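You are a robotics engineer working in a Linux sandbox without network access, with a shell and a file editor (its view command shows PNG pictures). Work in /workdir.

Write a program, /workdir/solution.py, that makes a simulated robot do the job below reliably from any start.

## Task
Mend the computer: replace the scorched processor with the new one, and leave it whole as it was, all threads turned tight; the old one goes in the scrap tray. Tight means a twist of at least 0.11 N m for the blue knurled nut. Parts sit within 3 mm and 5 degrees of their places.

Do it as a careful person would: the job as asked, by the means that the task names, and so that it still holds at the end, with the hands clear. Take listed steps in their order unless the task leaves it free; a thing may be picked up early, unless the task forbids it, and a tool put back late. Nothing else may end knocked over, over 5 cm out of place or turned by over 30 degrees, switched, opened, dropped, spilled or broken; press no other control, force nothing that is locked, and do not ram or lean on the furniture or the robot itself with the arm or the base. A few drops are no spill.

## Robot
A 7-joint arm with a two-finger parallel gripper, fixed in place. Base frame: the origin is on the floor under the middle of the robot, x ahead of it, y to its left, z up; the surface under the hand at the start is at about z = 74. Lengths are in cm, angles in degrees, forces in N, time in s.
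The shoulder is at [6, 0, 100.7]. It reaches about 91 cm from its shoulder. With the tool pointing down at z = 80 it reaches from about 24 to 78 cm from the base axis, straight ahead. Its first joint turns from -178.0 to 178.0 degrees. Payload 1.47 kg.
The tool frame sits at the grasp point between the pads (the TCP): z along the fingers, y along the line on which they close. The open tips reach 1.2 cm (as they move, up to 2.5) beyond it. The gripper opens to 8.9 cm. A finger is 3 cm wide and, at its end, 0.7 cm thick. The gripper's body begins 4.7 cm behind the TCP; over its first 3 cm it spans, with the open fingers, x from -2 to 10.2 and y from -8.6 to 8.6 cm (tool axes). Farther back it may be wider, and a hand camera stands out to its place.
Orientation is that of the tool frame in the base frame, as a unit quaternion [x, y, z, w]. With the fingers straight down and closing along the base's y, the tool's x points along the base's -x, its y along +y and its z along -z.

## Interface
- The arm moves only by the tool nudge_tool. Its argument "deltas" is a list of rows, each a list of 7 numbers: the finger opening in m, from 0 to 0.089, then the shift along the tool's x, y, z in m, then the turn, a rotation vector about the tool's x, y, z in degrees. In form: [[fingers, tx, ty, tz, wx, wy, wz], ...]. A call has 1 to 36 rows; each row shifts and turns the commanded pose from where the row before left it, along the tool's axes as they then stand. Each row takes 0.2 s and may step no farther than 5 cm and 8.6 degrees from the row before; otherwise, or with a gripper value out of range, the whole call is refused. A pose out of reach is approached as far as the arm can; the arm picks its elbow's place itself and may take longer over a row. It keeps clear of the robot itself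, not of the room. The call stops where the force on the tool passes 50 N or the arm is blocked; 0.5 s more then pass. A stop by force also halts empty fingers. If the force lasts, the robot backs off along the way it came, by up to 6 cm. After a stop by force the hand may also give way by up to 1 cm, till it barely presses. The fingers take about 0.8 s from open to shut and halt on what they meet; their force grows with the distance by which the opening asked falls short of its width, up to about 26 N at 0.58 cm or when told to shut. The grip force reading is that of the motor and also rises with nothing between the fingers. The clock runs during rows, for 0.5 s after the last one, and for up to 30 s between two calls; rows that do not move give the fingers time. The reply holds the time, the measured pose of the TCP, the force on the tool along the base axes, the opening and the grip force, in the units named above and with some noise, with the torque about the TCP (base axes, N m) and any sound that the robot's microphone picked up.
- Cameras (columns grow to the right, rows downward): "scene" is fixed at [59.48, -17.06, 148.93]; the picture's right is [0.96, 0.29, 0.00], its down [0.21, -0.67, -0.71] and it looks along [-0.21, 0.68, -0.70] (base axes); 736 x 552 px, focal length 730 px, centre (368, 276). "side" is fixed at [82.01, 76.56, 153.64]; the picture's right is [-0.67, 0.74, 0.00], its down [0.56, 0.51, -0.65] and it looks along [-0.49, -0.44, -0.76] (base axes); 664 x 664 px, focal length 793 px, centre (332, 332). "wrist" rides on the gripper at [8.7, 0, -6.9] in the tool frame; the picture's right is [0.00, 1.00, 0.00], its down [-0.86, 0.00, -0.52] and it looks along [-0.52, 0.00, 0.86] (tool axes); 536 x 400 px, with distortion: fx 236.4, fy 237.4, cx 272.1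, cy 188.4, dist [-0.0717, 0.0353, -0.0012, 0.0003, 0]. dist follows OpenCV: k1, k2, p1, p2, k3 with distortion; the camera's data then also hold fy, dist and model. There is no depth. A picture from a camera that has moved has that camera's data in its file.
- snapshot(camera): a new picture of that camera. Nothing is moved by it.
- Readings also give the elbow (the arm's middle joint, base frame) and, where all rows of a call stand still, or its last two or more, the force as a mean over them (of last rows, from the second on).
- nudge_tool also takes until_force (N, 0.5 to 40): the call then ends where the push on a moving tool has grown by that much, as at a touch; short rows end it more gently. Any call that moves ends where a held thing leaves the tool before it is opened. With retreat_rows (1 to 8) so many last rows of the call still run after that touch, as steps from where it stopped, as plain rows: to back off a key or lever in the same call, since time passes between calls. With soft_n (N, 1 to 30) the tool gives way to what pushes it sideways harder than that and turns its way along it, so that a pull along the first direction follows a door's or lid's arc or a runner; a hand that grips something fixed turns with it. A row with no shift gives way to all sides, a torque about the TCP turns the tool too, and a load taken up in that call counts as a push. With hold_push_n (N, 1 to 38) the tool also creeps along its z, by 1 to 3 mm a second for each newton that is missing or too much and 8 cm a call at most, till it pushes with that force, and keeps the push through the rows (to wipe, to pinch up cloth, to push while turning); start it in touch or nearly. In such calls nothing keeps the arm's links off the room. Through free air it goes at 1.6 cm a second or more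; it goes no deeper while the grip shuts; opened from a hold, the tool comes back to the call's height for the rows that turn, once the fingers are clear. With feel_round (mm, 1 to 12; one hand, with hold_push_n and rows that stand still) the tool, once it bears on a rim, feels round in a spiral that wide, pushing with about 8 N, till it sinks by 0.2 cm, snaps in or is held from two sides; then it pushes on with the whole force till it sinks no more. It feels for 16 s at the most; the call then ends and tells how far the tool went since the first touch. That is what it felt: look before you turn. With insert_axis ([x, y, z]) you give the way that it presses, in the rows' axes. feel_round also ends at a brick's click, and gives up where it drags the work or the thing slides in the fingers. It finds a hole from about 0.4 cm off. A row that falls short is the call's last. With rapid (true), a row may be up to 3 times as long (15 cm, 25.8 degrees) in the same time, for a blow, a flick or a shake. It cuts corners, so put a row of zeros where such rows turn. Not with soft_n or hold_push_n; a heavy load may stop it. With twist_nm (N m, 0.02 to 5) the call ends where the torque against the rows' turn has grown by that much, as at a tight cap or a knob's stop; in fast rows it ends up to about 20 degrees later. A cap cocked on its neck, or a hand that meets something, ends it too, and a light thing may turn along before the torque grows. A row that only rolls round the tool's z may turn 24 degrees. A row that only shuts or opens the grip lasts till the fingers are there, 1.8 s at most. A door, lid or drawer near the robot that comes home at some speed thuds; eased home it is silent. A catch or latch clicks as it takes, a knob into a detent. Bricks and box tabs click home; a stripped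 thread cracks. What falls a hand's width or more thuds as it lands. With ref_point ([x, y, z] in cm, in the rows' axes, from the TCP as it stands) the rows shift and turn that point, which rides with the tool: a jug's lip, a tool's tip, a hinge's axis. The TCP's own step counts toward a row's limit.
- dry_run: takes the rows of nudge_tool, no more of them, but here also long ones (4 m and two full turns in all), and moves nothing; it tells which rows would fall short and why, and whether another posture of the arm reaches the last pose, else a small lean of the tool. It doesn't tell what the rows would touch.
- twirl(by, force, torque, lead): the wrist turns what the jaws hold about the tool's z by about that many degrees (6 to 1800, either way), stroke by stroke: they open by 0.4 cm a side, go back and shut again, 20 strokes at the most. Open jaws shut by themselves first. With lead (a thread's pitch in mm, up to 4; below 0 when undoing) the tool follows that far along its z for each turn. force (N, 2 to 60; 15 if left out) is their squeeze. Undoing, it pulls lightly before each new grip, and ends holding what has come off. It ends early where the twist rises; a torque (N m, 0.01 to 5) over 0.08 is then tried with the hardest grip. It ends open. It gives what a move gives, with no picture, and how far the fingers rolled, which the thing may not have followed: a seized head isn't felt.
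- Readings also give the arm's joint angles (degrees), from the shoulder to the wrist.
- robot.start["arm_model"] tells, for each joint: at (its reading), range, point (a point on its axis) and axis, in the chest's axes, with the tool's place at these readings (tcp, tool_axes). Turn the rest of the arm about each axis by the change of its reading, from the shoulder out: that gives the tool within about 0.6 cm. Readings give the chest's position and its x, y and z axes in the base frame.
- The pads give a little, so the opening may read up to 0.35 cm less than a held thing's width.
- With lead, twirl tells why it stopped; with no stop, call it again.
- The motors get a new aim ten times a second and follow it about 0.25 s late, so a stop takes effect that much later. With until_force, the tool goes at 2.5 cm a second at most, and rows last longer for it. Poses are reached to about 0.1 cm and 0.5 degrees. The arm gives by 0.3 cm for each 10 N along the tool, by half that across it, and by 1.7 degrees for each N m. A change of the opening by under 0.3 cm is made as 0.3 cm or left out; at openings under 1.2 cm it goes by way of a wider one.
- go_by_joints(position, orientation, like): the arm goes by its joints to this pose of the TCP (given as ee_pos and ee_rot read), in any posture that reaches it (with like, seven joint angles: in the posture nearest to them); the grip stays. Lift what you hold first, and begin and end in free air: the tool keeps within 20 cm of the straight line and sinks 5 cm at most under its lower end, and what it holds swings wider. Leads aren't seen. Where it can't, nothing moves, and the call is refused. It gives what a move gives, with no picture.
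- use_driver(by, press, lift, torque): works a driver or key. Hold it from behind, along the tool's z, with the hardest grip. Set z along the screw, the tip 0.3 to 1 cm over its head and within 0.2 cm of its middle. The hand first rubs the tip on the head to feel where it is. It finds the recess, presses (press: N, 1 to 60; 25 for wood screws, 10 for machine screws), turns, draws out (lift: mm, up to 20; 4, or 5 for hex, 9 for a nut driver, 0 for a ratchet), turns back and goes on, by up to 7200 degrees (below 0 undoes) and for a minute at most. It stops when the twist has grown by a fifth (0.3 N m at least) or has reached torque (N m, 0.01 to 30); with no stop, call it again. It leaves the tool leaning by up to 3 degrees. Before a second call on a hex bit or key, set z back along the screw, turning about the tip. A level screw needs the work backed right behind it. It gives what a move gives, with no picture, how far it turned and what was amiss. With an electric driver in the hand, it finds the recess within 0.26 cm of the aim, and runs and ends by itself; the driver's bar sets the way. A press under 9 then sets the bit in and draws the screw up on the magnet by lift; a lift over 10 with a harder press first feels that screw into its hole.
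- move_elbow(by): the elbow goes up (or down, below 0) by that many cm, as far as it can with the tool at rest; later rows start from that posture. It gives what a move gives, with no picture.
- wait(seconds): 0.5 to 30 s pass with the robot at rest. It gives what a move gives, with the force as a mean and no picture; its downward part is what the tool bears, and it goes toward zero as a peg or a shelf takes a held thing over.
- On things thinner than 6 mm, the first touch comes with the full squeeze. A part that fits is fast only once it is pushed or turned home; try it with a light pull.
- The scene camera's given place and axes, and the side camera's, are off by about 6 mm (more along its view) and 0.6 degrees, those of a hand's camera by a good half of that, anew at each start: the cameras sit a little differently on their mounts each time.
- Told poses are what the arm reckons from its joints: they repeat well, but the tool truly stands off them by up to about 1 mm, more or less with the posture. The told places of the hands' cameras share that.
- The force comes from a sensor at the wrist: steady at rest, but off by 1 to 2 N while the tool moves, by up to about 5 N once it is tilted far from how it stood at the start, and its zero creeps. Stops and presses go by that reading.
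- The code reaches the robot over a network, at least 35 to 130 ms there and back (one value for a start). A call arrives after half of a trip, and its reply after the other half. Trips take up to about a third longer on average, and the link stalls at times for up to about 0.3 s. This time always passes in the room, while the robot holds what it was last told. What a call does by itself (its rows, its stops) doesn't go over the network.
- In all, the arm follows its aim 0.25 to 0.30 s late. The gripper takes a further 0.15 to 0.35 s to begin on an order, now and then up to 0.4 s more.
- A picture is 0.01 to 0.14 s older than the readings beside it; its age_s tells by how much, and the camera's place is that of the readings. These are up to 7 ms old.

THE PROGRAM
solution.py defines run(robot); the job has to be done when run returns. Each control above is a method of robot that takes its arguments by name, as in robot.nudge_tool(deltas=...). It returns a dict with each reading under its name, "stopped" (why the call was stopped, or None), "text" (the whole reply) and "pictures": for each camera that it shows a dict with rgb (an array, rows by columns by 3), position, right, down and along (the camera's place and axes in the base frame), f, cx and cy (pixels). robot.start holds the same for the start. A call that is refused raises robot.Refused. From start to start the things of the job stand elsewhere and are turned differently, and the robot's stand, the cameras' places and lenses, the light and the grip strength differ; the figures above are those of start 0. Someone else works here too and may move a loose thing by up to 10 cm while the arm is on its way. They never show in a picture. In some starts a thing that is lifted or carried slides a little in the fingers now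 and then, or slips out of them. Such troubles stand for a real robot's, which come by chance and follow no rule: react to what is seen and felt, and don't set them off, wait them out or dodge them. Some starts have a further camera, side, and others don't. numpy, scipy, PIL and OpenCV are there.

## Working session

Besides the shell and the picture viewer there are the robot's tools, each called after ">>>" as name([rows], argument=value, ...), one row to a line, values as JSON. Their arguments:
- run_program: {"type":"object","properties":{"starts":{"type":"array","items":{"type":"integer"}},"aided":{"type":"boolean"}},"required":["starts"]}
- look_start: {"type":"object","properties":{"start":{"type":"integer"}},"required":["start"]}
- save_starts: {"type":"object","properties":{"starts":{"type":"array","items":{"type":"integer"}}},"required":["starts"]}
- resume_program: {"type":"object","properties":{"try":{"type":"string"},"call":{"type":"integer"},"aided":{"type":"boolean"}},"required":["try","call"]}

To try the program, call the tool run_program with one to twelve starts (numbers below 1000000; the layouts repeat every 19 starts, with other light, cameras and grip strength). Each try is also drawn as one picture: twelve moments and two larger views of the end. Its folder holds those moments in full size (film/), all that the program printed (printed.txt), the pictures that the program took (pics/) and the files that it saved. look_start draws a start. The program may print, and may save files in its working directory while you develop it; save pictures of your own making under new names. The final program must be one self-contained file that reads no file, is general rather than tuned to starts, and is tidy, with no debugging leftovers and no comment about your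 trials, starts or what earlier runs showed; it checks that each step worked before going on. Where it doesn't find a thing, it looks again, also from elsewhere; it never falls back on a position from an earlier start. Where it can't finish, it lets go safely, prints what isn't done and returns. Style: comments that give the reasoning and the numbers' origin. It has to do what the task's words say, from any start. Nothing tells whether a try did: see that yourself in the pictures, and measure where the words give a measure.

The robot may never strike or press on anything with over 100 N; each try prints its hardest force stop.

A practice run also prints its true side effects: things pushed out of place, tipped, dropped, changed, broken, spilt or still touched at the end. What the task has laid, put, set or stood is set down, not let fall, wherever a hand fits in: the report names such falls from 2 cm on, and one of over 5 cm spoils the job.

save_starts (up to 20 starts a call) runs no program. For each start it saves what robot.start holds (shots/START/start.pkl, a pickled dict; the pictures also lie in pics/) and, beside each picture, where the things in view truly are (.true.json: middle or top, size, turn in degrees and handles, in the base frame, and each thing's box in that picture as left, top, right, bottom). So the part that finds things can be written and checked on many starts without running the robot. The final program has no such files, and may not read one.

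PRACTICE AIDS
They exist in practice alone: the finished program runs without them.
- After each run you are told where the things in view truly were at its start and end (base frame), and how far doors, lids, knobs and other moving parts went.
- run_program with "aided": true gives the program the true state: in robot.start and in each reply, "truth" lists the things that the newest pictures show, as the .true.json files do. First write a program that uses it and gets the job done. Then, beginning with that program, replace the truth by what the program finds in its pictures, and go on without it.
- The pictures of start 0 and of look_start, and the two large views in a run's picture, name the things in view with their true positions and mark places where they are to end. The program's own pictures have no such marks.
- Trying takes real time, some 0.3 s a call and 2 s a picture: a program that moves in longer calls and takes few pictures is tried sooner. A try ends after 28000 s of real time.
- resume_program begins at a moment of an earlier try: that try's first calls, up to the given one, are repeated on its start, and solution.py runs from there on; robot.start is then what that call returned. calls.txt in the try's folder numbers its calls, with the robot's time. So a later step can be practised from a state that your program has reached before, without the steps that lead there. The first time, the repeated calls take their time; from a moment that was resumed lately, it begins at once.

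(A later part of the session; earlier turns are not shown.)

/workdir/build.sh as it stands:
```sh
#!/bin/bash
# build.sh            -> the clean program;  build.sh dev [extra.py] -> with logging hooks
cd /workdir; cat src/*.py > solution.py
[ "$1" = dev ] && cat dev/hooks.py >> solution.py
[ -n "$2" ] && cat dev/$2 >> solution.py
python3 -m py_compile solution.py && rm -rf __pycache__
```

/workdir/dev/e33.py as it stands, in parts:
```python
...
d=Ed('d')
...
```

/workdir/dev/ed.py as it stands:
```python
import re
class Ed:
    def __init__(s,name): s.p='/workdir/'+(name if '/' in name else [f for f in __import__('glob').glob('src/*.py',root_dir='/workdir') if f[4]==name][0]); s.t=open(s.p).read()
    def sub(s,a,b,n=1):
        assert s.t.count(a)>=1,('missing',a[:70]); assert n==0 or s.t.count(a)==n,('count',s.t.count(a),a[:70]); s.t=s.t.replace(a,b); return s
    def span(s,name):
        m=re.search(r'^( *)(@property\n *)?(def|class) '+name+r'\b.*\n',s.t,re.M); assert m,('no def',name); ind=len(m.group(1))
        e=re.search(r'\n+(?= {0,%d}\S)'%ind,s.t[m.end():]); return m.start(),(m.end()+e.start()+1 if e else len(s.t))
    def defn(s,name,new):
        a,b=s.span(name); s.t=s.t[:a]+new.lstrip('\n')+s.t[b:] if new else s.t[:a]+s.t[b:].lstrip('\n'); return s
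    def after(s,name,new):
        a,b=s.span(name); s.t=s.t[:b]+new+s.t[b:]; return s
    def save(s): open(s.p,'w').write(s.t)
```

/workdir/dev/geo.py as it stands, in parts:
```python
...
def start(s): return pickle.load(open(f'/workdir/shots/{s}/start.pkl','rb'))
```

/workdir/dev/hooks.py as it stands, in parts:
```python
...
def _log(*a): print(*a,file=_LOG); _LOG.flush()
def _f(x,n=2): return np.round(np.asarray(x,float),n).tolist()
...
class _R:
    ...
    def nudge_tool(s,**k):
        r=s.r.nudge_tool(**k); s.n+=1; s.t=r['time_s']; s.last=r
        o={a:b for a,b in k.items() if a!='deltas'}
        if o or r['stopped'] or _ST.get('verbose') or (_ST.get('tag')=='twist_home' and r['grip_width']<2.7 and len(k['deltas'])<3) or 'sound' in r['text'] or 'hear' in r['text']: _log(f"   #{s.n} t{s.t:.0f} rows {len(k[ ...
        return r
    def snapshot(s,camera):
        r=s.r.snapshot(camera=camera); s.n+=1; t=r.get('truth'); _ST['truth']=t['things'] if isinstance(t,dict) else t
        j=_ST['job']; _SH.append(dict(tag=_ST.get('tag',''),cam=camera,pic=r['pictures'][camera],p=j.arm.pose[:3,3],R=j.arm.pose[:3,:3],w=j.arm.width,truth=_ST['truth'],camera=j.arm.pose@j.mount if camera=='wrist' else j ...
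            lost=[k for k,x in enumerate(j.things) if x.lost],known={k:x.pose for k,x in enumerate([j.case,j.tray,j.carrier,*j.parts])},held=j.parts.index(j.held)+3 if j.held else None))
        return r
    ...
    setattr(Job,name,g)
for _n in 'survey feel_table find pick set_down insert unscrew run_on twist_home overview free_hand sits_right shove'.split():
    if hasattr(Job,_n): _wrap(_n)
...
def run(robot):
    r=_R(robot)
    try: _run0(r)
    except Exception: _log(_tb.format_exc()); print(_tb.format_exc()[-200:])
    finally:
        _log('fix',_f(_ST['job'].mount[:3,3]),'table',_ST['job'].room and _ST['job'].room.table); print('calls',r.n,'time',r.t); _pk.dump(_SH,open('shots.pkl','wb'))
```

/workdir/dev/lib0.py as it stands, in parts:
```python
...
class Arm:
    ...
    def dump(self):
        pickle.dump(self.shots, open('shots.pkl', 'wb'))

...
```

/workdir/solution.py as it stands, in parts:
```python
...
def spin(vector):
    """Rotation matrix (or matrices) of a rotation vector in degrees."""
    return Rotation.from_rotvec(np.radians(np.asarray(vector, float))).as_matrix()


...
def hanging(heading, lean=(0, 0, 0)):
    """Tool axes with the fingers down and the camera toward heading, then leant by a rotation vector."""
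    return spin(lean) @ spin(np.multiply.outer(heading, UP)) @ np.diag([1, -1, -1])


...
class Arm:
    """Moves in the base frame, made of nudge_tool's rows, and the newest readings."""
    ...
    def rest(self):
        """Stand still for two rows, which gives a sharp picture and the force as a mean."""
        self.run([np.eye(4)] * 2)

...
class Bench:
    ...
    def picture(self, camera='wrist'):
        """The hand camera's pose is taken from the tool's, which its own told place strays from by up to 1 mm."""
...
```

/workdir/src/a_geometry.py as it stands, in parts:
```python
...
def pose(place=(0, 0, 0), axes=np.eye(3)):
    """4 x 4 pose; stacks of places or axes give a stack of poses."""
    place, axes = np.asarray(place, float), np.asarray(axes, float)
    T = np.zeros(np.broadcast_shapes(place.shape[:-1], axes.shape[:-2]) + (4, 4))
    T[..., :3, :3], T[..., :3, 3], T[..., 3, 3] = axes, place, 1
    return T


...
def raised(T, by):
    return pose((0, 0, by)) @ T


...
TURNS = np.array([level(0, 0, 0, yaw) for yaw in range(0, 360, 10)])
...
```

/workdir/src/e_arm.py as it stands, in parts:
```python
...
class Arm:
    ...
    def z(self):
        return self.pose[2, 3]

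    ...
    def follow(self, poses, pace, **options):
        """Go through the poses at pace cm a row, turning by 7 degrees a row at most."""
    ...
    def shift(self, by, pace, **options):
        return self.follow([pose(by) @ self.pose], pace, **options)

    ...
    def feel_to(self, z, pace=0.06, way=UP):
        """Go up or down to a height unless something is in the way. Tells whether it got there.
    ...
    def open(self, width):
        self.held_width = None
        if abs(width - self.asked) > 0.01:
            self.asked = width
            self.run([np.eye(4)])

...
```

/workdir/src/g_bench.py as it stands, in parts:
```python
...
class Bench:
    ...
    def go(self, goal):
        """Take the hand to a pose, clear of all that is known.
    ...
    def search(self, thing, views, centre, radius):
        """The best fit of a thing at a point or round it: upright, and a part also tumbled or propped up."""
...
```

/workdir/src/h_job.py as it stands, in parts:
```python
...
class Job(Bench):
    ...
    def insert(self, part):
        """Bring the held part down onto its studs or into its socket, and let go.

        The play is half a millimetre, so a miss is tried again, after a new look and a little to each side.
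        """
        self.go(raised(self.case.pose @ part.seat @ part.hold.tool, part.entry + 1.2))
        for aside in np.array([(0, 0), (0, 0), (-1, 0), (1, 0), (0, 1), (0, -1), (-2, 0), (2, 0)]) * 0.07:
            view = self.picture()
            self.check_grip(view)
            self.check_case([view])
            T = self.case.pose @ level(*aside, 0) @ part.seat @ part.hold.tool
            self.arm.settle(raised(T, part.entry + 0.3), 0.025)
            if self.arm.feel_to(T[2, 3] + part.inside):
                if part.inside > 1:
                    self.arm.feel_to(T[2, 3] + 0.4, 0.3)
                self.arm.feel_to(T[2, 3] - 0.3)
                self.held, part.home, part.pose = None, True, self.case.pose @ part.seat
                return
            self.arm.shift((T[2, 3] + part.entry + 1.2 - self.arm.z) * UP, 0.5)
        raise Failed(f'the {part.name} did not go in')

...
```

```bash
cd /workdir/dev && cat > t31.py <<'EOF'
import re,glob,numpy as np
for f in sorted(glob.glob('../runs/0[12]*/log.txt')):
    if f.split('/')[2]<'017': continue
    L=open(f).read().split('\n')
    for i,l in enumerate(L):
        if l.startswith('insert fan'):
            j=i+1; tz=z=None
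            while L[j].startswith(' '):
                m=re.search(r'target \[.*, ([\d.]+)\]',L[j])
                if m: tz=float(m.group(1))-1.8
                m=re.search(r"until_force': 2.5\} p\[.*?, ([\d.]+)\] F",L[j])
                if m: z=float(m.group(1))
                j+=1
            if tz and z and z-tz>.1:
                print(f,'seat',round(tz,2))
                for x in L[i+1:j]:
                    if 'until_force\': 6' not in x: print(re.sub(r"\{.*\}| t\d+| j7 \S+| g\S+| err.*",'',x)[:110])
                print(next(x for x in L[j:] if 'exam' in x)[:140].split('scores')[0],next(x for x in L[j:] if 'exam' in x).split('moved')[1][:60])
EOF
python3 t31.py
```

```text
../runs/020_start4/log.txt seat 83.0
  fit[54] fan c0.87 o0.48 s0.62 moved [0.01, -0.0, -0.0] [-0.0, 0.0, -0.0]
  fit[54] case c0.40 o0.78 s0.94 moved [-0.01, 0.02, 0.0] [0.0, 0.0, -0.0]
  settle 11 calls left [-0.04, 0.0, -0.06] [-0.1, 0.0, 0.1] target [40.59, 33.61, 84.8]
   #393 rows 17  p[40.61, 33.54, 83.73] F[-0.3, 0.1, -0.2] T0.0 w4.99 
   #394 rows 18  p[40.63, 33.63, 83.42] F[-0.2, 0.1, 0.8] T0.0 w4.99 @ 9: touch; the commanded pose now lies o
   #395 rows 13  p[40.63, 33.63, 83.42] F[-0.3, 0.2, 0.9] T0.0 w4.99 @ 3: touch; the commanded pose now lies o
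  exam[58] fan c0.74 o0.57 s0.79   [0.06, 0.03, -0.06] [-0.1, 0.5, -179.9] z 81.28 tilt 0 err 
../runs/022_start6/log.txt seat 83.03
  fit[295] fan c0.88 o0.52 s0.80 moved [0.01, 0.0, -0.01] [0.0, -0.0, -0.0]
  fit[295] case c0.40 o0.80 s0.87 moved [0.0, -0.01, 0.0] [0.0, 0.0, -0.1]
  settle 4 calls left [0.02, 0.01, -0.01] [-0.0, 0.3, -0.1] target [44.12, 30.07, 84.83]
   #1169 rows 16  p[44.09, 30.03, 83.9] F[-0.2, -0.3, -0.6] T0.02 w5.02 
   #1170 rows 20  p[44.13, 30.05, 83.37] F[0.1, -0.4, -0.1] T0.02 w5.02 @ 12: touch; the commanded pose now li
   #1171 rows 11  p[44.13, 30.05, 83.37] F[-0.2, -0.4, 0.1] T0.02 w5.02 @ 3: touch; the commanded pose now lie
  exam[299] fan c0.77 o0.52 s0.78   [0.07, -0.03, -0.05] [-0.1, -0.0, -0.4] z 81.31 tilt 0 err 
../runs/022_start9/log.txt seat 83.03
  fit[59] fan c0.82 o0.51 s0.80 moved [0.0, 0.0, 0.0] [0.1, 0.0, 0.0]
  fit[59] case c0.38 o0.77 s0.80 moved [0.02, 0.03, 0.0] [0.0, 0.0, -0.1]
  settle 1 calls left [-0.01, -0.02, 0.04] [0.0, 0.1, -0.2] target [33.54, 47.78, 84.83]
   #396 rows 15  p[33.49, 47.81, 83.96] F[-0.4, -0.5, 0.3] T-0.02 w5.0 
   #397 rows 21  p[33.57, 47.8, 83.2] F[-0.5, -0.9, 0.8] T-0.01 w5.0 @ 15: touch; the commanded pose now lies 
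   #398 rows 8  p[33.56, 47.81, 83.2] F[-0.7, -1.0, 1.3] T-0.01 w5.0 @ 5: touch; the commanded pose now lies o
  exam[63] fan c0.82 o0.50 s0.73   [0.03, 0.08, 0.02] [0.4, 1.0, 179.8] z 81.38 tilt 1 err [-0
../runs/023_start16/log.txt seat 83.05
  fit[109] fan c0.86 o0.59 s0.83 moved [-0.01, -0.0, 0.01] [0.1, 0.0, 0.0]
  fit[109] case c0.41 o0.82 s0.90 moved [0.03, 0.05, 0.0] [0.0, 0.0, -0.1]
  settle 4 calls left [-0.01, -0.0, 0.03] [-0.0, 0.2, -0.2] target [47.57, -4.91, 84.85]
   #584 rows 15  p[47.61, -4.89, 84.54] F[-0.5, 0.0, -0.4] T0.01 w5.0 @ 8: touch; the commanded pose now lies 
   #585 rows 10  p[47.56, -4.9, 83.95] F[0.0, 0.2, -0.9] T0.0 w5.0 
   #586 rows 21  p[47.62, -4.95, 83.24] F[-0.4, -0.3, -0.5] T0.01 w5.0 @ 13: touch; the commanded pose now lie
   #587 rows 9  p[47.61, -4.95, 83.24] F[-0.3, -0.2, -0.1] T0.01 w5.0 @ 4: touch; the commanded pose now lies 
  exam[113] fan c0.77 o0.55 s0.76   [0.01, 0.05, -0.04] [-0.6, 0.0, 0.1] z 81.29 tilt 1 err [-0
```

```bash
cd /workdir/dev && cat > e36.py <<'EOF'
from ed import Ed
h=Ed('h')
h.sub('''            if self.arm.feel_to(T[2, 3] + part.inside):
                if part.inside > 1:
                    self.arm.feel_to(T[2, 3] + 0.4, 0.3)
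                self.arm.feel_to(T[2, 3] - 0.3)
''','''            if self.arm.feel_to(T[2, 3] + part.inside) and self.bed(part, T[2, 3]):
''')
h.after('insert','''
    def bed(self, part, z):
        """Lower a part that has entered till it bears; the tool is then at z. Tells whether it may be let go.

        Ears can catch on the studs. A circle as wide as their play frees them, under a push of 3 N.
        """
        if part not in (self.fan, self.block):
            self.arm.feel_to(z - 0.3)
            return True
        for circles in range(4):
            if self.arm.z < z + 0.6 or self.arm.feel_to(z + 0.5, 0.3):
                self.arm.feel_to(z - 0.3)
            if self.arm.z < z + 0.09 or circles == 3:
                break
            middle = raised(self.arm.pose, -0.09)
            self.arm.follow([*pose(0.1 * TURNS[::3, :3, 0]) @ middle, middle], 0.06)
        return self.arm.z < z + 0.5
''')
h.save()
k=Ed('dev/hooks.py')
k.sub("r=s.r.snapshot(camera=camera); s.n+=1;","r=s.r.snapshot(camera=camera); s.n+=1; hasattr(s,'last') and _log('  J',len(_SH),_f(s.last['joint angles'],0),_f(s.last['ee_pos'],0));")
k.sub("s.t=r['time_s']; s.last=r\n","s.t=r['time_s']; s.last=r; _JJ.append((s.n,_ST.get('tag'),r['ee_pos'],r['joint angles'],r['elbow']))\n")
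k.sub("_SH=[];","_SH=[]; _JJ=[];")
k.sub("_pk.dump(_SH,open('shots.pkl','wb'))","_pk.dump(_SH,open('shots.pkl','wb')); _pk.dump(_JJ,open('joints.pkl','wb'))")
k.sub("sits_right shove'","sits_right shove bed untwist'")
k.save()
open('off1.py','w').write('''
# ---- deliberate sideways error when the fan and the block are lowered (development only)
_bed0=Job.bed
def _bed1(s,part,z):
    if part in (s.fan,s.block):
        a=np.random.default_rng(int(s.robot.t*10)).uniform(0,6.28); s.arm.shift(np.array([np.cos(a),np.sin(a),0])*0.13,0.05); _log('  OFFSET',round(a,1),'seat',round(z,2))
    r=_bed0(s,part,z); _log('  bed end',round(s.arm.z-z,2)); return r
Job.bed=_bed1
''')
EOF
PYTHONPATH=. python3 e36.py && cd .. && ./build.sh dev off1.py && awk 'length>120{print FILENAME": "FNR": "$0}' src/*.py
```

```text
(no output)
```

>>> run_program(starts=[100,102,109,110], aided=true)

```text
start 100: the program ran to its end; ended at 0 s after 1 calls; force stops 0; side effects: none; picture: runs/027_start100/film.png
truly, at the start (base frame, cm): new processor middle [53.9, 16.5, 76.1], turned -81.0 degrees; finned cooling block middle [47.5, 0.0, 78.7], turned -90.0 degrees; processor fan middle [47.5, 0.0, 81.3], turned -90.0 degrees; blue knurled nut middle [47.5, 4.6, 83.0], turned -90.0 degrees; blue knurled nut middle [47.5, -4.6, 83.0], turned -90.0 degrees; scrap tray top [52.1, -22.6, 74.4], turned -97.0 degrees; spacer tube middle [56.2, 52.8, 79.0], turned -90.0 degrees; processor carrier middle [53.9, 16.5, 74.9], turned -81.0 degrees; bronze bush middle [56.2, 60.0, 76.1], turned -90.0 degrees; magnet rotor middle [65.8, 56.8, 79.6], turned -90.0 degrees; rotor stand middle [62.8, 59.0, 75.7], turned -90.0 degrees
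truly, at the end (base frame, cm): new processor middle [53.9, 16.5, 76.1], turned -81.0 degrees; finned cooling block middle [47.5, 0.0, 78.7], turned -90.0 degrees; processor fan middle [47.5, 0.0, 81.3], turned -90.0 degrees; blue knurled nut middle [47.5, 4.6, 83.0], turned -90.0 degrees; blue knurled nut middle [47.5, -4.6, 83.0], turned -90.0 degrees; scrap tray top [52.1, -22.6, 74.4], turned -97.0 degrees; spacer tube middle [56.2, 52.8, 79.0], turned -90.0 degrees; processor carrier middle [53.9, 16.5, 74.9], turned -81.0 degrees; bronze bush middle [56.2, 60.0, 76.1], turned -90.0 degrees; magnet rotor middle [65.8, 56.8, 79.6], turned -90.0 degrees; rotor stand middle [62.8, 59.0, 75.7], turned -90.0 degrees
'things'] if isinstance(t,dict) else t
                                                                                        ~~~~~~^^^^^^^^^^^^^^^^
TypeError: 'function' object is not subscriptable

calls 3 time 0.0

start 102: the program ran to its end; ended at 0 s after 1 calls; force stops 0; side effects: none; picture: runs/027_start102/film.png
truly, at the start (base frame, cm): new processor middle [30.2, 61.9, 76.1], turned -44.0 degrees; finned cooling block middle [33.6, 40.7, 78.7], turned -45.0 degrees; processor fan middle [33.6, 40.7, 81.3], turned -45.0 degrees; blue knurled nut middle [30.3, 43.9, 83.0], turned -45.0 degrees; blue knurled nut middle [36.8, 37.4, 83.0], turned -45.0 degrees; scrap tray top [44.6, 21.4, 74.4], turned -85.0 degrees; open computer case middle [33.6, 40.7, 78.6], turned -45.0 degrees
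truly, at the end (base frame, cm): new processor middle [30.2, 61.9, 76.1], turned -44.0 degrees; finned cooling block middle [33.6, 40.7, 78.7], turned -45.0 degrees; processor fan middle [33.6, 40.7, 81.3], turned -45.0 degrees; blue knurled nut middle [30.3, 43.9, 83.0], turned -45.0 degrees; blue knurled nut middle [36.8, 37.4, 83.0], turned -45.0 degrees; scrap tray top [44.6, 21.4, 74.4], turned -85.0 degrees; open computer case middle [33.6, 40.7, 78.6], turned -45.0 degrees
'things'] if isinstance(t,dict) else t
                                                                                        ~~~~~~^^^^^^^^^^^^^^^^
TypeError: 'function' object is not subscriptable

calls 3 time 0.0

start 109: the program ran to its end; ended at 0 s after 1 calls; force stops 0; side effects: none; picture: runs/027_start109/film.png
truly, at the start (base frame, cm): new processor middle [19.7, 60.0, 76.1], turned -25.0 degrees; finned cooling block middle [37.1, 44.2, 78.7], turned -45.0 degrees; processor fan middle [37.1, 44.2, 81.3], turned -45.0 degrees; blue knurled nut middle [33.9, 47.4, 83.0], turned -45.0 degrees; blue knurled nut middle [40.4, 40.9, 83.0], turned -45.0 degrees; scrap tray top [48.5, 26.0, 74.4], turned -22.0 degrees; scrap tray middle [48.5, 26.0, 75.2], turned -22.0 degrees; open computer case middle [37.1, 44.2, 78.6], turned -45.0 degrees
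truly, at the end (base frame, cm): new processor middle [19.7, 60.0, 76.1], turned -25.0 degrees; finned cooling block middle [37.1, 44.2, 78.7], turned -45.0 degrees; processor fan middle [37.1, 44.2, 81.3], turned -45.0 degrees; blue knurled nut middle [33.9, 47.4, 83.0], turned -45.0 degrees; blue knurled nut middle [40.4, 40.9, 83.0], turned -45.0 degrees; scrap tray top [48.5, 26.0, 74.4], turned -22.0 degrees; scrap tray middle [48.5, 26.0, 75.2], turned -22.0 degrees; open computer case middle [37.1, 44.2, 78.6], turned -45.0 degrees
'things'] if isinstance(t,dict) else t
                                                                                        ~~~~~~^^^^^^^^^^^^^^^^
TypeError: 'function' object is not subscriptable

calls 3 time 0.0

start 110: the program ran to its end; ended at 0 s after 1 calls; force stops 0; side effects: none; picture: runs/027_start110/film.png
truly, at the start (base frame, cm): new processor middle [29.4, 59.2, 76.1], turned -65.0 degrees; finned cooling block middle [44.2, 44.2, 78.7], turned -45.0 degrees; processor fan middle [44.2, 44.2, 81.3], turned -45.0 degrees; blue knurled nut middle [40.9, 47.4, 83.0], turned -45.0 degrees; blue knurled nut middle [47.4, 40.9, 83.0], turned -45.0 degrees; scrap tray top [62.0, 32.4, 74.4], turned -47.0 degrees; open computer case middle [44.2, 44.2, 78.6], turned -45.0 degrees; scrap tray middle [62.0, 32.4, 75.2], turned -47.0 degrees
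truly, at the end (base frame, cm): new processor middle [29.4, 59.2, 76.1], turned -65.0 degrees; finned cooling block middle [44.2, 44.2, 78.7], turned -45.0 degrees; processor fan middle [44.2, 44.2, 81.3], turned -45.0 degrees; blue knurled nut middle [40.9, 47.4, 83.0], turned -45.0 degrees; blue knurled nut middle [47.4, 40.9, 83.0], turned -45.0 degrees; scrap tray top [62.0, 32.4, 74.4], turned -47.0 degrees; open computer case middle [44.2, 44.2, 78.6], turned -45.0 degrees; scrap tray middle [62.0, 32.4, 75.2], turned -47.0 degrees
'things'] if isinstance(t,dict) else t
                                                                                        ~~~~~~^^^^^^^^^^^^^^^^
TypeError: 'function' object is not subscriptable

calls 3 time 0.0
```

```bash
cd /workdir && sed -i "s/hasattr(s,'last') and/'last' in s.__dict__ and/" dev/hooks.py && ./build.sh dev off1.py && cat > dev/smoke.py <<'EOF'
# a kinematic stand-in for the robot: runs the built program's hooks and motion code without the simulator
import pickle,os,tempfile,numpy as np
os.chdir(tempfile.mkdtemp()); exec(open('/workdir/solution.py').read())
st=pickle.load(open('/workdir/shots/0/start.pkl','rb'))
class Fake:
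    Refused=KeyError; start=st
    def __init__(s): s.r=dict(st); s.T=Arm(s).pose; s.floor=-1; s.n=0
    def nudge_tool(s,deltas,**k):
        s.n+=1; stop=None
        for d in deltas:
            s.T=s.T@pose(np.array(d[1:4])*100,spin(d[4:]))
            if s.T[2,3]<s.floor and k: s.T[2,3]=s.floor; stop='touch'; break
        s.r=dict(s.r,ee_pos=s.T[:3,3].tolist(),ee_rot=Rotation.from_matrix(s.T[:3,:3]).as_quat().tolist(),grip_width=d[0]*100,stopped=stop); return s.r
    def go_by_joints(s,position,orientation,like): print('like',np.round(like)); return s.r
    def snapshot(s,camera): return dict(s.r,truth=[])
f=Fake(); r=_R(f) if '_R' in globals() else f; j=Job(r); j.picture('scene'); j.picture(); 
for fl in (0.02,0.3,4):
    f.T=pose((40,40,90),hanging(135)); j.arm.rest(); f.floor=85+fl; f.n=0; print(j.bed(j.fan,85),f.n)
if hasattr(j.arm,'untwist'): j.arm.untwist()
EOF
python3 dev/smoke.py
```

```text
True 4
True 10
False 9
```

>>> run_program(starts=[100,102,109,110], aided=true)

```text
start 100: the program ran to its end; ended at 1331 s after 794 calls; force stops 0; side effects: none; picture: runs/028_start100/film.png
truly, at the start (base frame, cm): new processor middle [53.9, 16.5, 76.1], turned -81.0 degrees; finned cooling block middle [47.5, 0.0, 78.7], turned -90.0 degrees; processor fan middle [47.5, 0.0, 81.3], turned -90.0 degrees; blue knurled nut middle [47.5, 4.6, 83.0], turned -90.0 degrees; blue knurled nut middle [47.5, -4.6, 83.0], turned -90.0 degrees; scrap tray top [52.1, -22.6, 74.4], turned -97.0 degrees; spacer tube middle [56.2, 52.8, 79.0], turned -90.0 degrees; processor carrier middle [53.9, 16.5, 74.9], turned -81.0 degrees; bronze bush middle [56.2, 60.0, 76.1], turned -90.0 degrees; magnet rotor middle [65.8, 56.8, 79.6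], turned -90.0 degrees; rotor stand middle [62.8, 59.0, 75.7], turned -90.0 degrees
truly, at the end (base frame, cm): new processor middle [47.4, 0.0, 76.8], turned -90.0 degrees; finned cooling block middle [47.4, -0.1, 78.7], turned -90.0 degrees; processor fan middle [47.5, 0.0, 81.3], turned -90.0 degrees; blue knurled nut middle [47.4, 4.6, 83.0], turned 164.0 degrees; blue knurled nut middle [47.4, -4.6, 83.0], turned 163.0 degrees; scorched processor middle [52.3, -21.6, 74.7], turned -150.0 degrees; scrap tray top [52.1, -22.6, 74.4], turned -97.0 degrees; open computer case middle [47.4, 0.0, 78.6], turned -90.0 degrees; processor carrier middle [53.9, 16.5, 74.9], turned -81.0 degrees; computer leaflet middle [74.7, -2.4, 87.3], turned -93.0 degrees; scrap tray middle [52.1, -22.6, 75.2], turned -97.0 degrees
#112 Mishap: a part slipped out of the fingers.
Done: the new processor is in, and both nuts are tight.
calls 794 time 1330.9

start 102: the program ran to its end; ended at 1229 s after 723 calls; force stops 0; side effects: none; picture: runs/028_start102/film.png
truly, at the start (base frame, cm): new processor middle [30.2, 61.9, 76.1], turned -44.0 degrees; finned cooling block middle [33.6, 40.7, 78.7], turned -45.0 degrees; processor fan middle [33.6, 40.7, 81.3], turned -45.0 degrees; blue knurled nut middle [30.3, 43.9, 83.0], turned -45.0 degrees; blue knurled nut middle [36.8, 37.4, 83.0], turned -45.0 degrees; scrap tray top [44.6, 21.4, 74.4], turned -85.0 degrees; open computer case middle [33.6, 40.7, 78.6], turned -45.0 degrees
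truly, at the end (base frame, cm): new processor middle [33.5, 40.5, 76.8], turned -45.0 degrees; finned cooling block middle [33.4, 40.5, 78.7], turned -45.0 degrees; processor fan middle [33.5, 40.5, 81.3], turned -45.0 degrees; blue knurled nut middle [30.3, 43.8, 83.0], turned -16.0 degrees; blue knurled nut middle [36.8, 37.3, 83.0], turned -122.0 degrees; scorched processor middle [44.6, 21.4, 74.7], turned -166.0 degrees; scrap tray top [44.6, 21.4, 74.4], turned -85.0 degrees; open computer case middle [33.5, 40.5, 78.6], turned -45.0 degrees; processor carrier middle [30.2, 61.9, 74.9], turned -44.0 degrees; scrap tray middle [44.6, 21.4, 75.2], turned -85.0 degrees; computer leaflet middle [55.4, 61.3, 87.3], turned -41.0 degrees
#490 Mishap: the blue nut is not where it was.
Done: the new processor is in, and both nuts are tight.
calls 723 time 1229.0

start 109: the program ran to its end; ended at 1262 s after 710 calls; force stops 0; side effects: none; picture: runs/028_start109/film.png
truly, at the start (base frame, cm): new processor middle [19.7, 60.0, 76.1], turned -25.0 degrees; finned cooling block middle [37.1, 44.2, 78.7], turned -45.0 degrees; processor fan middle [37.1, 44.2, 81.3], turned -45.0 degrees; blue knurled nut middle [33.9, 47.4, 83.0], turned -45.0 degrees; blue knurled nut middle [40.4, 40.9, 83.0], turned -45.0 degrees; scrap tray top [48.5, 26.0, 74.4], turned -22.0 degrees; scrap tray middle [48.5, 26.0, 75.2], turned -22.0 degrees; open computer case middle [37.1, 44.2, 78.6], turned -45.0 degrees
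truly, at the end (base frame, cm): new processor middle [37.0, 44.1, 76.8], turned -44.0 degrees; finned cooling block middle [36.9, 44.1, 78.7], turned -45.0 degrees; processor fan middle [36.9, 44.1, 81.3], turned -45.0 degrees; blue knurled nut middle [33.8, 47.4, 83.0], turned -168.0 degrees; blue knurled nut middle [40.3, 40.9, 83.0], turned -125.0 degrees; scorched processor middle [47.5, 26.0, 74.7], turned -75.0 degrees; scrap tray top [48.5, 26.0, 74.4], turned -22.0 degrees; open computer case middle [37.0, 44.1, 78.6], turned -45.0 degrees; computer leaflet middle [58.7, 59.3, 87.3], turned -48.0 degrees; scrap tray middle [48.5, 26.0, 75.2], turned -22.0 degrees; processor carrier middle [19.7, 60.0, 74.9], turned -25.0 degrees
Done: the new processor is in, and both nuts are tight.
calls 710 time 1261.8

start 110: the program ran to its end; ended at 1195 s after 673 calls; force stops 0; side effects: none; picture: runs/028_start110/film.png
truly, at the start (base frame, cm): new processor middle [29.4, 59.2, 76.1], turned -65.0 degrees; finned cooling block middle [44.2, 44.2, 78.7], turned -45.0 degrees; processor fan middle [44.2, 44.2, 81.3], turned -45.0 degrees; blue knurled nut middle [40.9, 47.4, 83.0], turned -45.0 degrees; blue knurled nut middle [47.4, 40.9, 83.0], turned -45.0 degrees; scrap tray top [62.0, 32.4, 74.4], turned -47.0 degrees; open computer case middle [44.2, 44.2, 78.6], turned -45.0 degrees; scrap tray middle [62.0, 32.4, 75.2], turned -47.0 degrees
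truly, at the end (base frame, cm): new processor middle [44.2, 44.1, 76.8], turned -45.0 degrees; finned cooling block middle [44.2, 44.1, 78.7], turned -45.0 degrees; processor fan middle [44.0, 44.1, 81.3], turned -45.0 degrees; blue knurled nut middle [40.9, 47.4, 83.0], turned -20.0 degrees; blue knurled nut middle [47.4, 40.9, 83.0], turned 0.0 degrees; scorched processor middle [62.1, 32.5, 74.7], turned 15.0 degrees; scrap tray top [62.0, 32.4, 74.4], turned -47.0 degrees; open computer case middle [44.1, 44.1, 78.6], turned -45.0 degrees; scrap tray middle [62.0, 32.4, 75.2], turned -47.0 degrees; processor carrier middle [29.4, 59.2, 74.9], turned -65.0 degrees; computer leaflet middle [69.4, 63.6, 87.3], turned -62.0 degrees
Done: the new processor is in, and both nuts are tight.
calls 673 time 1194.5
```

```bash
cd /workdir/runs && python3 - <<'EOF'
import pickle,numpy as np,cv2
img=np.full((880,1300,3),255,np.uint8)
for k,s in enumerate((100,102,109,110)):
    J=pickle.load(open(f'028_start{s}/joints.pkl','rb')); y0=110+220*k; cv2.line(img,(0,y0),(1300,y0),(180,180,180))
    for d in (-45,45): cv2.line(img,(0,y0-d),(1300,y0-d),(225,225,225))
    n=np.array([j[0] for j in J])*1.6; q=np.array([j[3] for j in J])
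    for c,col in ((2,(0,0,255)),(1,(0,150,0)),(4,(255,0,0))): cv2.polylines(img,[np.int32(np.c_[n,y0-q[:,c]])],False,col)
    cv2.putText(img,f'{s} max j3 {np.abs(q[:,2]).max():.0f}',(5,y0-85),0,.6,(0,0,0))
cv2.imwrite('../v/a.png',img)
EOF
for s in 100 102 109 110; do echo $s; grep -h "OFFSET\|bed end\|^bed" 028_start$s/log.txt | paste - - - ; done; grep -h -A14 "^bed fan" 028_start109/log.txt | sed 's/{.*}//; s/ T.* w[0-9.]* g[0-9.]* j7 [-0-9.]*//' | cut -c1-90
```

```text
100
bed new processor #361 t642	  bed end 0.04	  OFFSET 4.7 seat 79.81
bed cooling block #405 t718	  bed end 0.05	  OFFSET 4.7 seat 83.0
bed fan #452 t802	  bed end 0.06	bed blue nut #509 t893
  bed end 0.51	bed blue nut #601 t1038	  bed end 0.45
102
bed new processor #290 t522	  bed end 0.04	  OFFSET 3.9 seat 79.74
bed cooling block #334 t600	  bed end 0.05	  OFFSET 5.3 seat 82.93
bed fan #375 t674	  bed end 0.19	bed blue nut #423 t758
  bed end 0.48	bed blue nut #531 t933	  bed end 0.47
109
bed new processor #293 t557	  bed end 0.04	  OFFSET 4.0 seat 79.71
bed cooling block #331 t633	  bed end 0.04	  OFFSET 3.5 seat 82.95
bed fan #381 t731	  bed end 0.02	bed blue nut #425 t806
  bed end 0.45	bed blue nut #514 t954	  bed end 0.47
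110
bed new processor #289 t541	  bed end 0.07	  OFFSET 6.1 seat 79.75
bed cooling block #324 t608	  bed end -0.02	  OFFSET 3.0 seat 82.92
bed fan #364 t690	  bed end -0.03	bed blue nut #405 t764
  bed end 0.44	bed blue nut #492 t906	  bed end 0.47
bed fan #381 t731
   #382 t732 rows 2  p[36.97, 44.16, 83.34] F[0.4, 0.9, -0.2] 
   #383 t735 rows 12  p[37.0, 44.13, 82.97] F[0.4, 0.9, 0.5] @ 11: touch; the commanded po
   #384 t737 rows 6  p[36.98, 44.16, 82.97] F[0.5, 0.4, 0.6] @ 4: touch; the commanded pos
  bed end 0.02
overview  #386 t740
  J 55 [33.0, 14.0, 25.0, 93.0, -6.0, 75.0, 14.0] [37.0, 44.0, 102.0]
  fit[55] case c0.38 o0.78 s0.85 moved [-0.02, 0.08, 0.0] [0.0, 0.0, 0.2] err [-0.01, 0.04
  fit[55] tray c0.91 o0.51 s0.49 moved [-0.01, 0.11, 0.0] [0.0, 0.0, 0.1] err [0.03, 0.26]
  fit[55] carrier c0.98 o0.73 s0.76 moved [-0.0, 0.02, 0.0] [0.0, 0.0, 0.0] err [-0.14, -0
  fit[55] nut c0.82 o0.50 s0.92 moved [0.05, 0.15, 0.0] [0.0, 0.0, -0.1] err [0.11, 0.12, 
  fit[55] nut c0.86 o0.48 s0.89 moved [0.04, 0.22, 0.0] [0.0, 0.0, 0.2] err [0.18, 0.1, 0.
  fit[55] old c0.50 o0.71 s0.67 moved [-0.11, 0.16, 0.0] [0.0, 0.0, -0.2] err [0.09, 0.22,
sits_right fan #390 t747
  J 56 [40.0, 19.0, 16.0, 108.0, -7.0, 54.0, 104.0] [37.0, 44.0, 88.0]
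```

View /workdir/v/a.png

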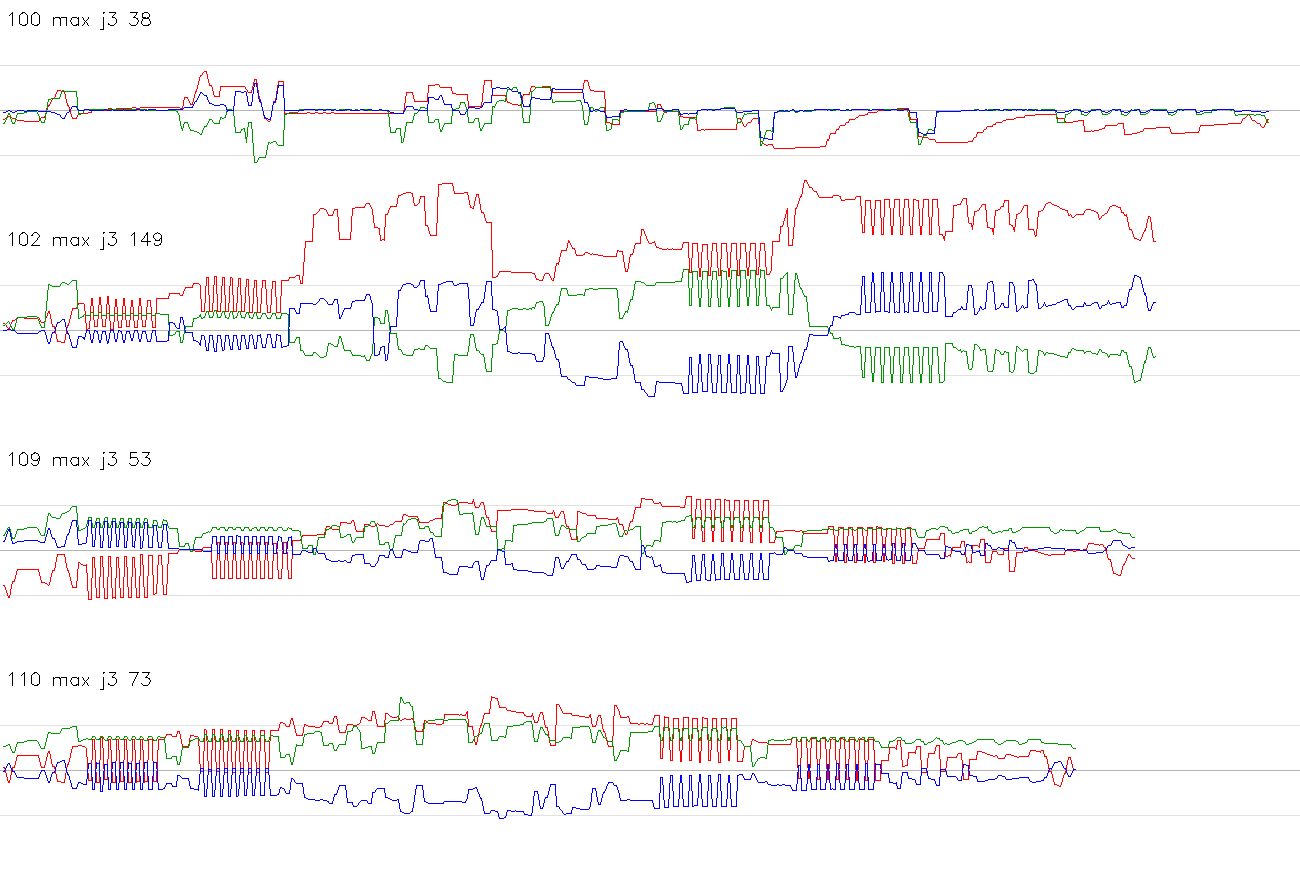

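```bash
cd /workdir && python3 - <<'EOF'
import pickle,os,numpy as np
A=np.array([np.r_[s['ee_pos'],s['joint angles'],s['chest position']] for s in (pickle.load(open(f'shots/{n}/start.pkl','rb')) for n in os.listdir('shots'))])
np.set_printoptions(suppress=True,linewidth=200,precision=1); print(A.min(0)); print(A.max(0))
EOF
grep -h -B5 -A26 "^bed fan" runs/028_start102/log.txt | sed 's/{.*}//; s/ w[0-9.]* g[0-9.]* j7 [-0-9.]*//' | cut -c1-120; grep -h "exam.* fan" runs/028_start102/log.txt | cut -c1-200; grep -h -A5 "^pick fan" runs/028_start102/log.txt | tail -6 | cut -c1-150
```

```text
[  -6.1   -9.7  100.8 -113.   -63.9  -62.3   88.4  -44.    69.4 -160.6   -0.    -0.   100.7]
[ 52.7  50.9 111.5 105.9   6.6  76.8 137.   43.7 102.  160.6   0.    0.  100.7]
  fit[54] fan c0.87 o0.50 s0.87 moved [0.01, 0.0, -0.01] [0.1, -0.1, -0.0] err [0.03, -0.02, 0.05] yaw -0.3 ttilt 0
  fit[54] case c0.39 o0.76 s0.91 moved [0.01, -0.0, 0.0] [0.0, 0.0, 0.0] err [0.08, 0.01] yaw -0.0 ttilt 0
  settle 5 calls left [-0.02, -0.01, 0.04] [0.2, 0.2, 0.2] target [33.58, 40.61, 84.73]
   #374 t673 rows 15  p[33.59, 40.61, 83.84] F[-1.0, 0.0, 0.0] T0.02 
  OFFSET 5.3 seat 82.93
bed fan #375 t674
   #376 t675 rows 2  p[33.57, 40.54, 83.45] F[-2.4, 1.7, 0.6] T0.03 
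   #377 t677 rows 14  p[33.62, 40.57, 83.23] F[-1.5, 0.9, 0.1] T0.01 @ 5: touch; the commanded pose now lies on the row'
   #378 t678 rows 11  p[33.61, 40.55, 83.13] F[-0.9, 0.0, 0.5] T0.02 @ 4: touch; the commanded pose now lies on the row'
   #380 t683 rows 9  p[33.58, 40.49, 83.12] F[-1.2, 0.0, 1.4] T0.01 @ 4: touch; the commanded pose now lies on the row's
   #382 t688 rows 9  p[33.58, 40.49, 83.12] F[-0.9, 0.2, 1.5] T0.0 @ 4: touch; the commanded pose now lies on the row's 
   #384 t693 rows 9  p[33.58, 40.49, 83.12] F[-1.0, 0.2, 1.4] T0.01 @ 3: touch; the commanded pose now lies on the row's
  bed end 0.19
overview  #386 t696
  J 55 [-17.0, 12.0, 79.0, 105.0, -12.0, 73.0, 20.0] [34.0, 41.0, 102.0]
  fit[55] case c0.39 o0.80 s0.93 moved [-0.04, -0.04, 0.0] [0.0, 0.0, -0.0] err [0.02, 0.01] yaw -0.1 ttilt 0
  fit[55] tray c0.83 o0.48 s0.52 moved [0.02, -0.12, 0.0] [0.0, 0.0, 0.1] err [-0.13, 0.05] yaw 0.1 ttilt 0
  fit[55] carrier c0.59 o0.70 s0.86 moved [0.06, -0.03, 0.0] [0.0, 0.0, 0.3] err [-0.01, 0.01] yaw -89.9 ttilt 0
  fit[55] nut c0.85 o0.51 s0.86 moved [-0.03, 0.14, 0.0] [0.0, 0.0, 0.2] err [0.06, 0.07, 0.05] yaw -4.8 ttilt 0
  fit[55] nut c0.86 o0.55 s0.94 moved [-0.05, 0.12, 0.0] [0.0, 0.0, 0.2] err [0.01, 0.06, 0.05] yaw 117.2 ttilt 0
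  fit[55] old c0.50 o0.71 s0.76 moved [0.03, -0.05, 0.0] [0.0, 0.0, -0.8] err [-0.05, 0.06, -0.02] yaw -0.3 ttilt 0
sits_right fan #390 t702
  J 56 [0.0, 18.0, 59.0, 119.0, -19.0, 53.0, 115.0] [34.0, 41.0, 88.0]
  J 57 [-12.0, 31.0, 75.0, 118.0, -35.0, 59.0, 36.0] [34.0, 41.0, 88.0]
  J 58 [-16.0, 48.0, 86.0, 116.0, -52.0, 70.0, -43.0] [34.0, 41.0, 88.0]
  fit[58] case c0.41 o0.78 s0.93 moved [-0.03, -0.01, 0.0] [0.0, 0.0, 0.0] err [0.05, 0.03] yaw -0.0 ttilt 0
  exam[58] fan c0.74 o0.48 s0.67 scores [2.13, 2.13, 1.37, 1.37, 1.06, 1.06, 0.99, 0.99] moved [0.12, -0.04, 0.12] [-0.2
pick blue nut #399 t718
  J 59 [-38.0, 47.0, 100.0, 153.0, -59.0, 57.0, -26.0] [19.0, 30.0, 81.0]
  fit[59] nut c0.80 o0.45 s0.91 moved [-0.05, 0.06, 0.0] [0.0, 0.0, -0.0] err [-0.0, 0.03, 0.05] yaw -5.1 ttilt 0
  settle 1 calls left [0.05, 0.01, -0.06] [-0.3, -0.0, 0.0] target [19.0, 29.73, 78.55]
   #405 t731 rows 8  p[18.97, 29.71, 76.7] F[-0.7, 0.0, 0.3] T0.01 
  exam[58] fan c0.74 o0.48 s0.67 scores [2.13, 2.13, 1.37, 1.37, 1.06, 1.06, 0.99, 0.99] moved [0.12, -0.04, 0.12] [-0.2, 3.6, -179.8] z 81.44 tilt 2 err [0.01, 0.01, -0.06] yaw -179.9 ttilt 2
pick fan #353 t634
  J 52 [-16.0, 34.0, 89.0, 143.0, -49.0, 48.0, -24.0] [16.0, 37.0, 81.0]
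  fit[52] fan c1.09 o0.42 s0.81 moved [-0.05, -0.01, 0.0] [0.0, 0.0, 0.0] err [-0.01, -0.01, 0.0] yaw 0.0 ttilt 0
  settle 2 calls left [0.03, -0.04, 0.0] [-0.1, -0.1, 0.1] target [15.99, 36.79, 78.68]
   #360 t649 rows 9 {'until_force': 2.5} p[16.01, 36.83, 76.64] F[-1.0, -0.2, 0.5] T0.02 w5.96 g0.0 j7 -20.7 
   #361 t650 rows 1 {'until_force': 2.5} p[16.01, 36.8, 76.49] F[-1.0, -0.1, 0.5] T0.02 w5.96 g0.0 j7 -20.6 
```

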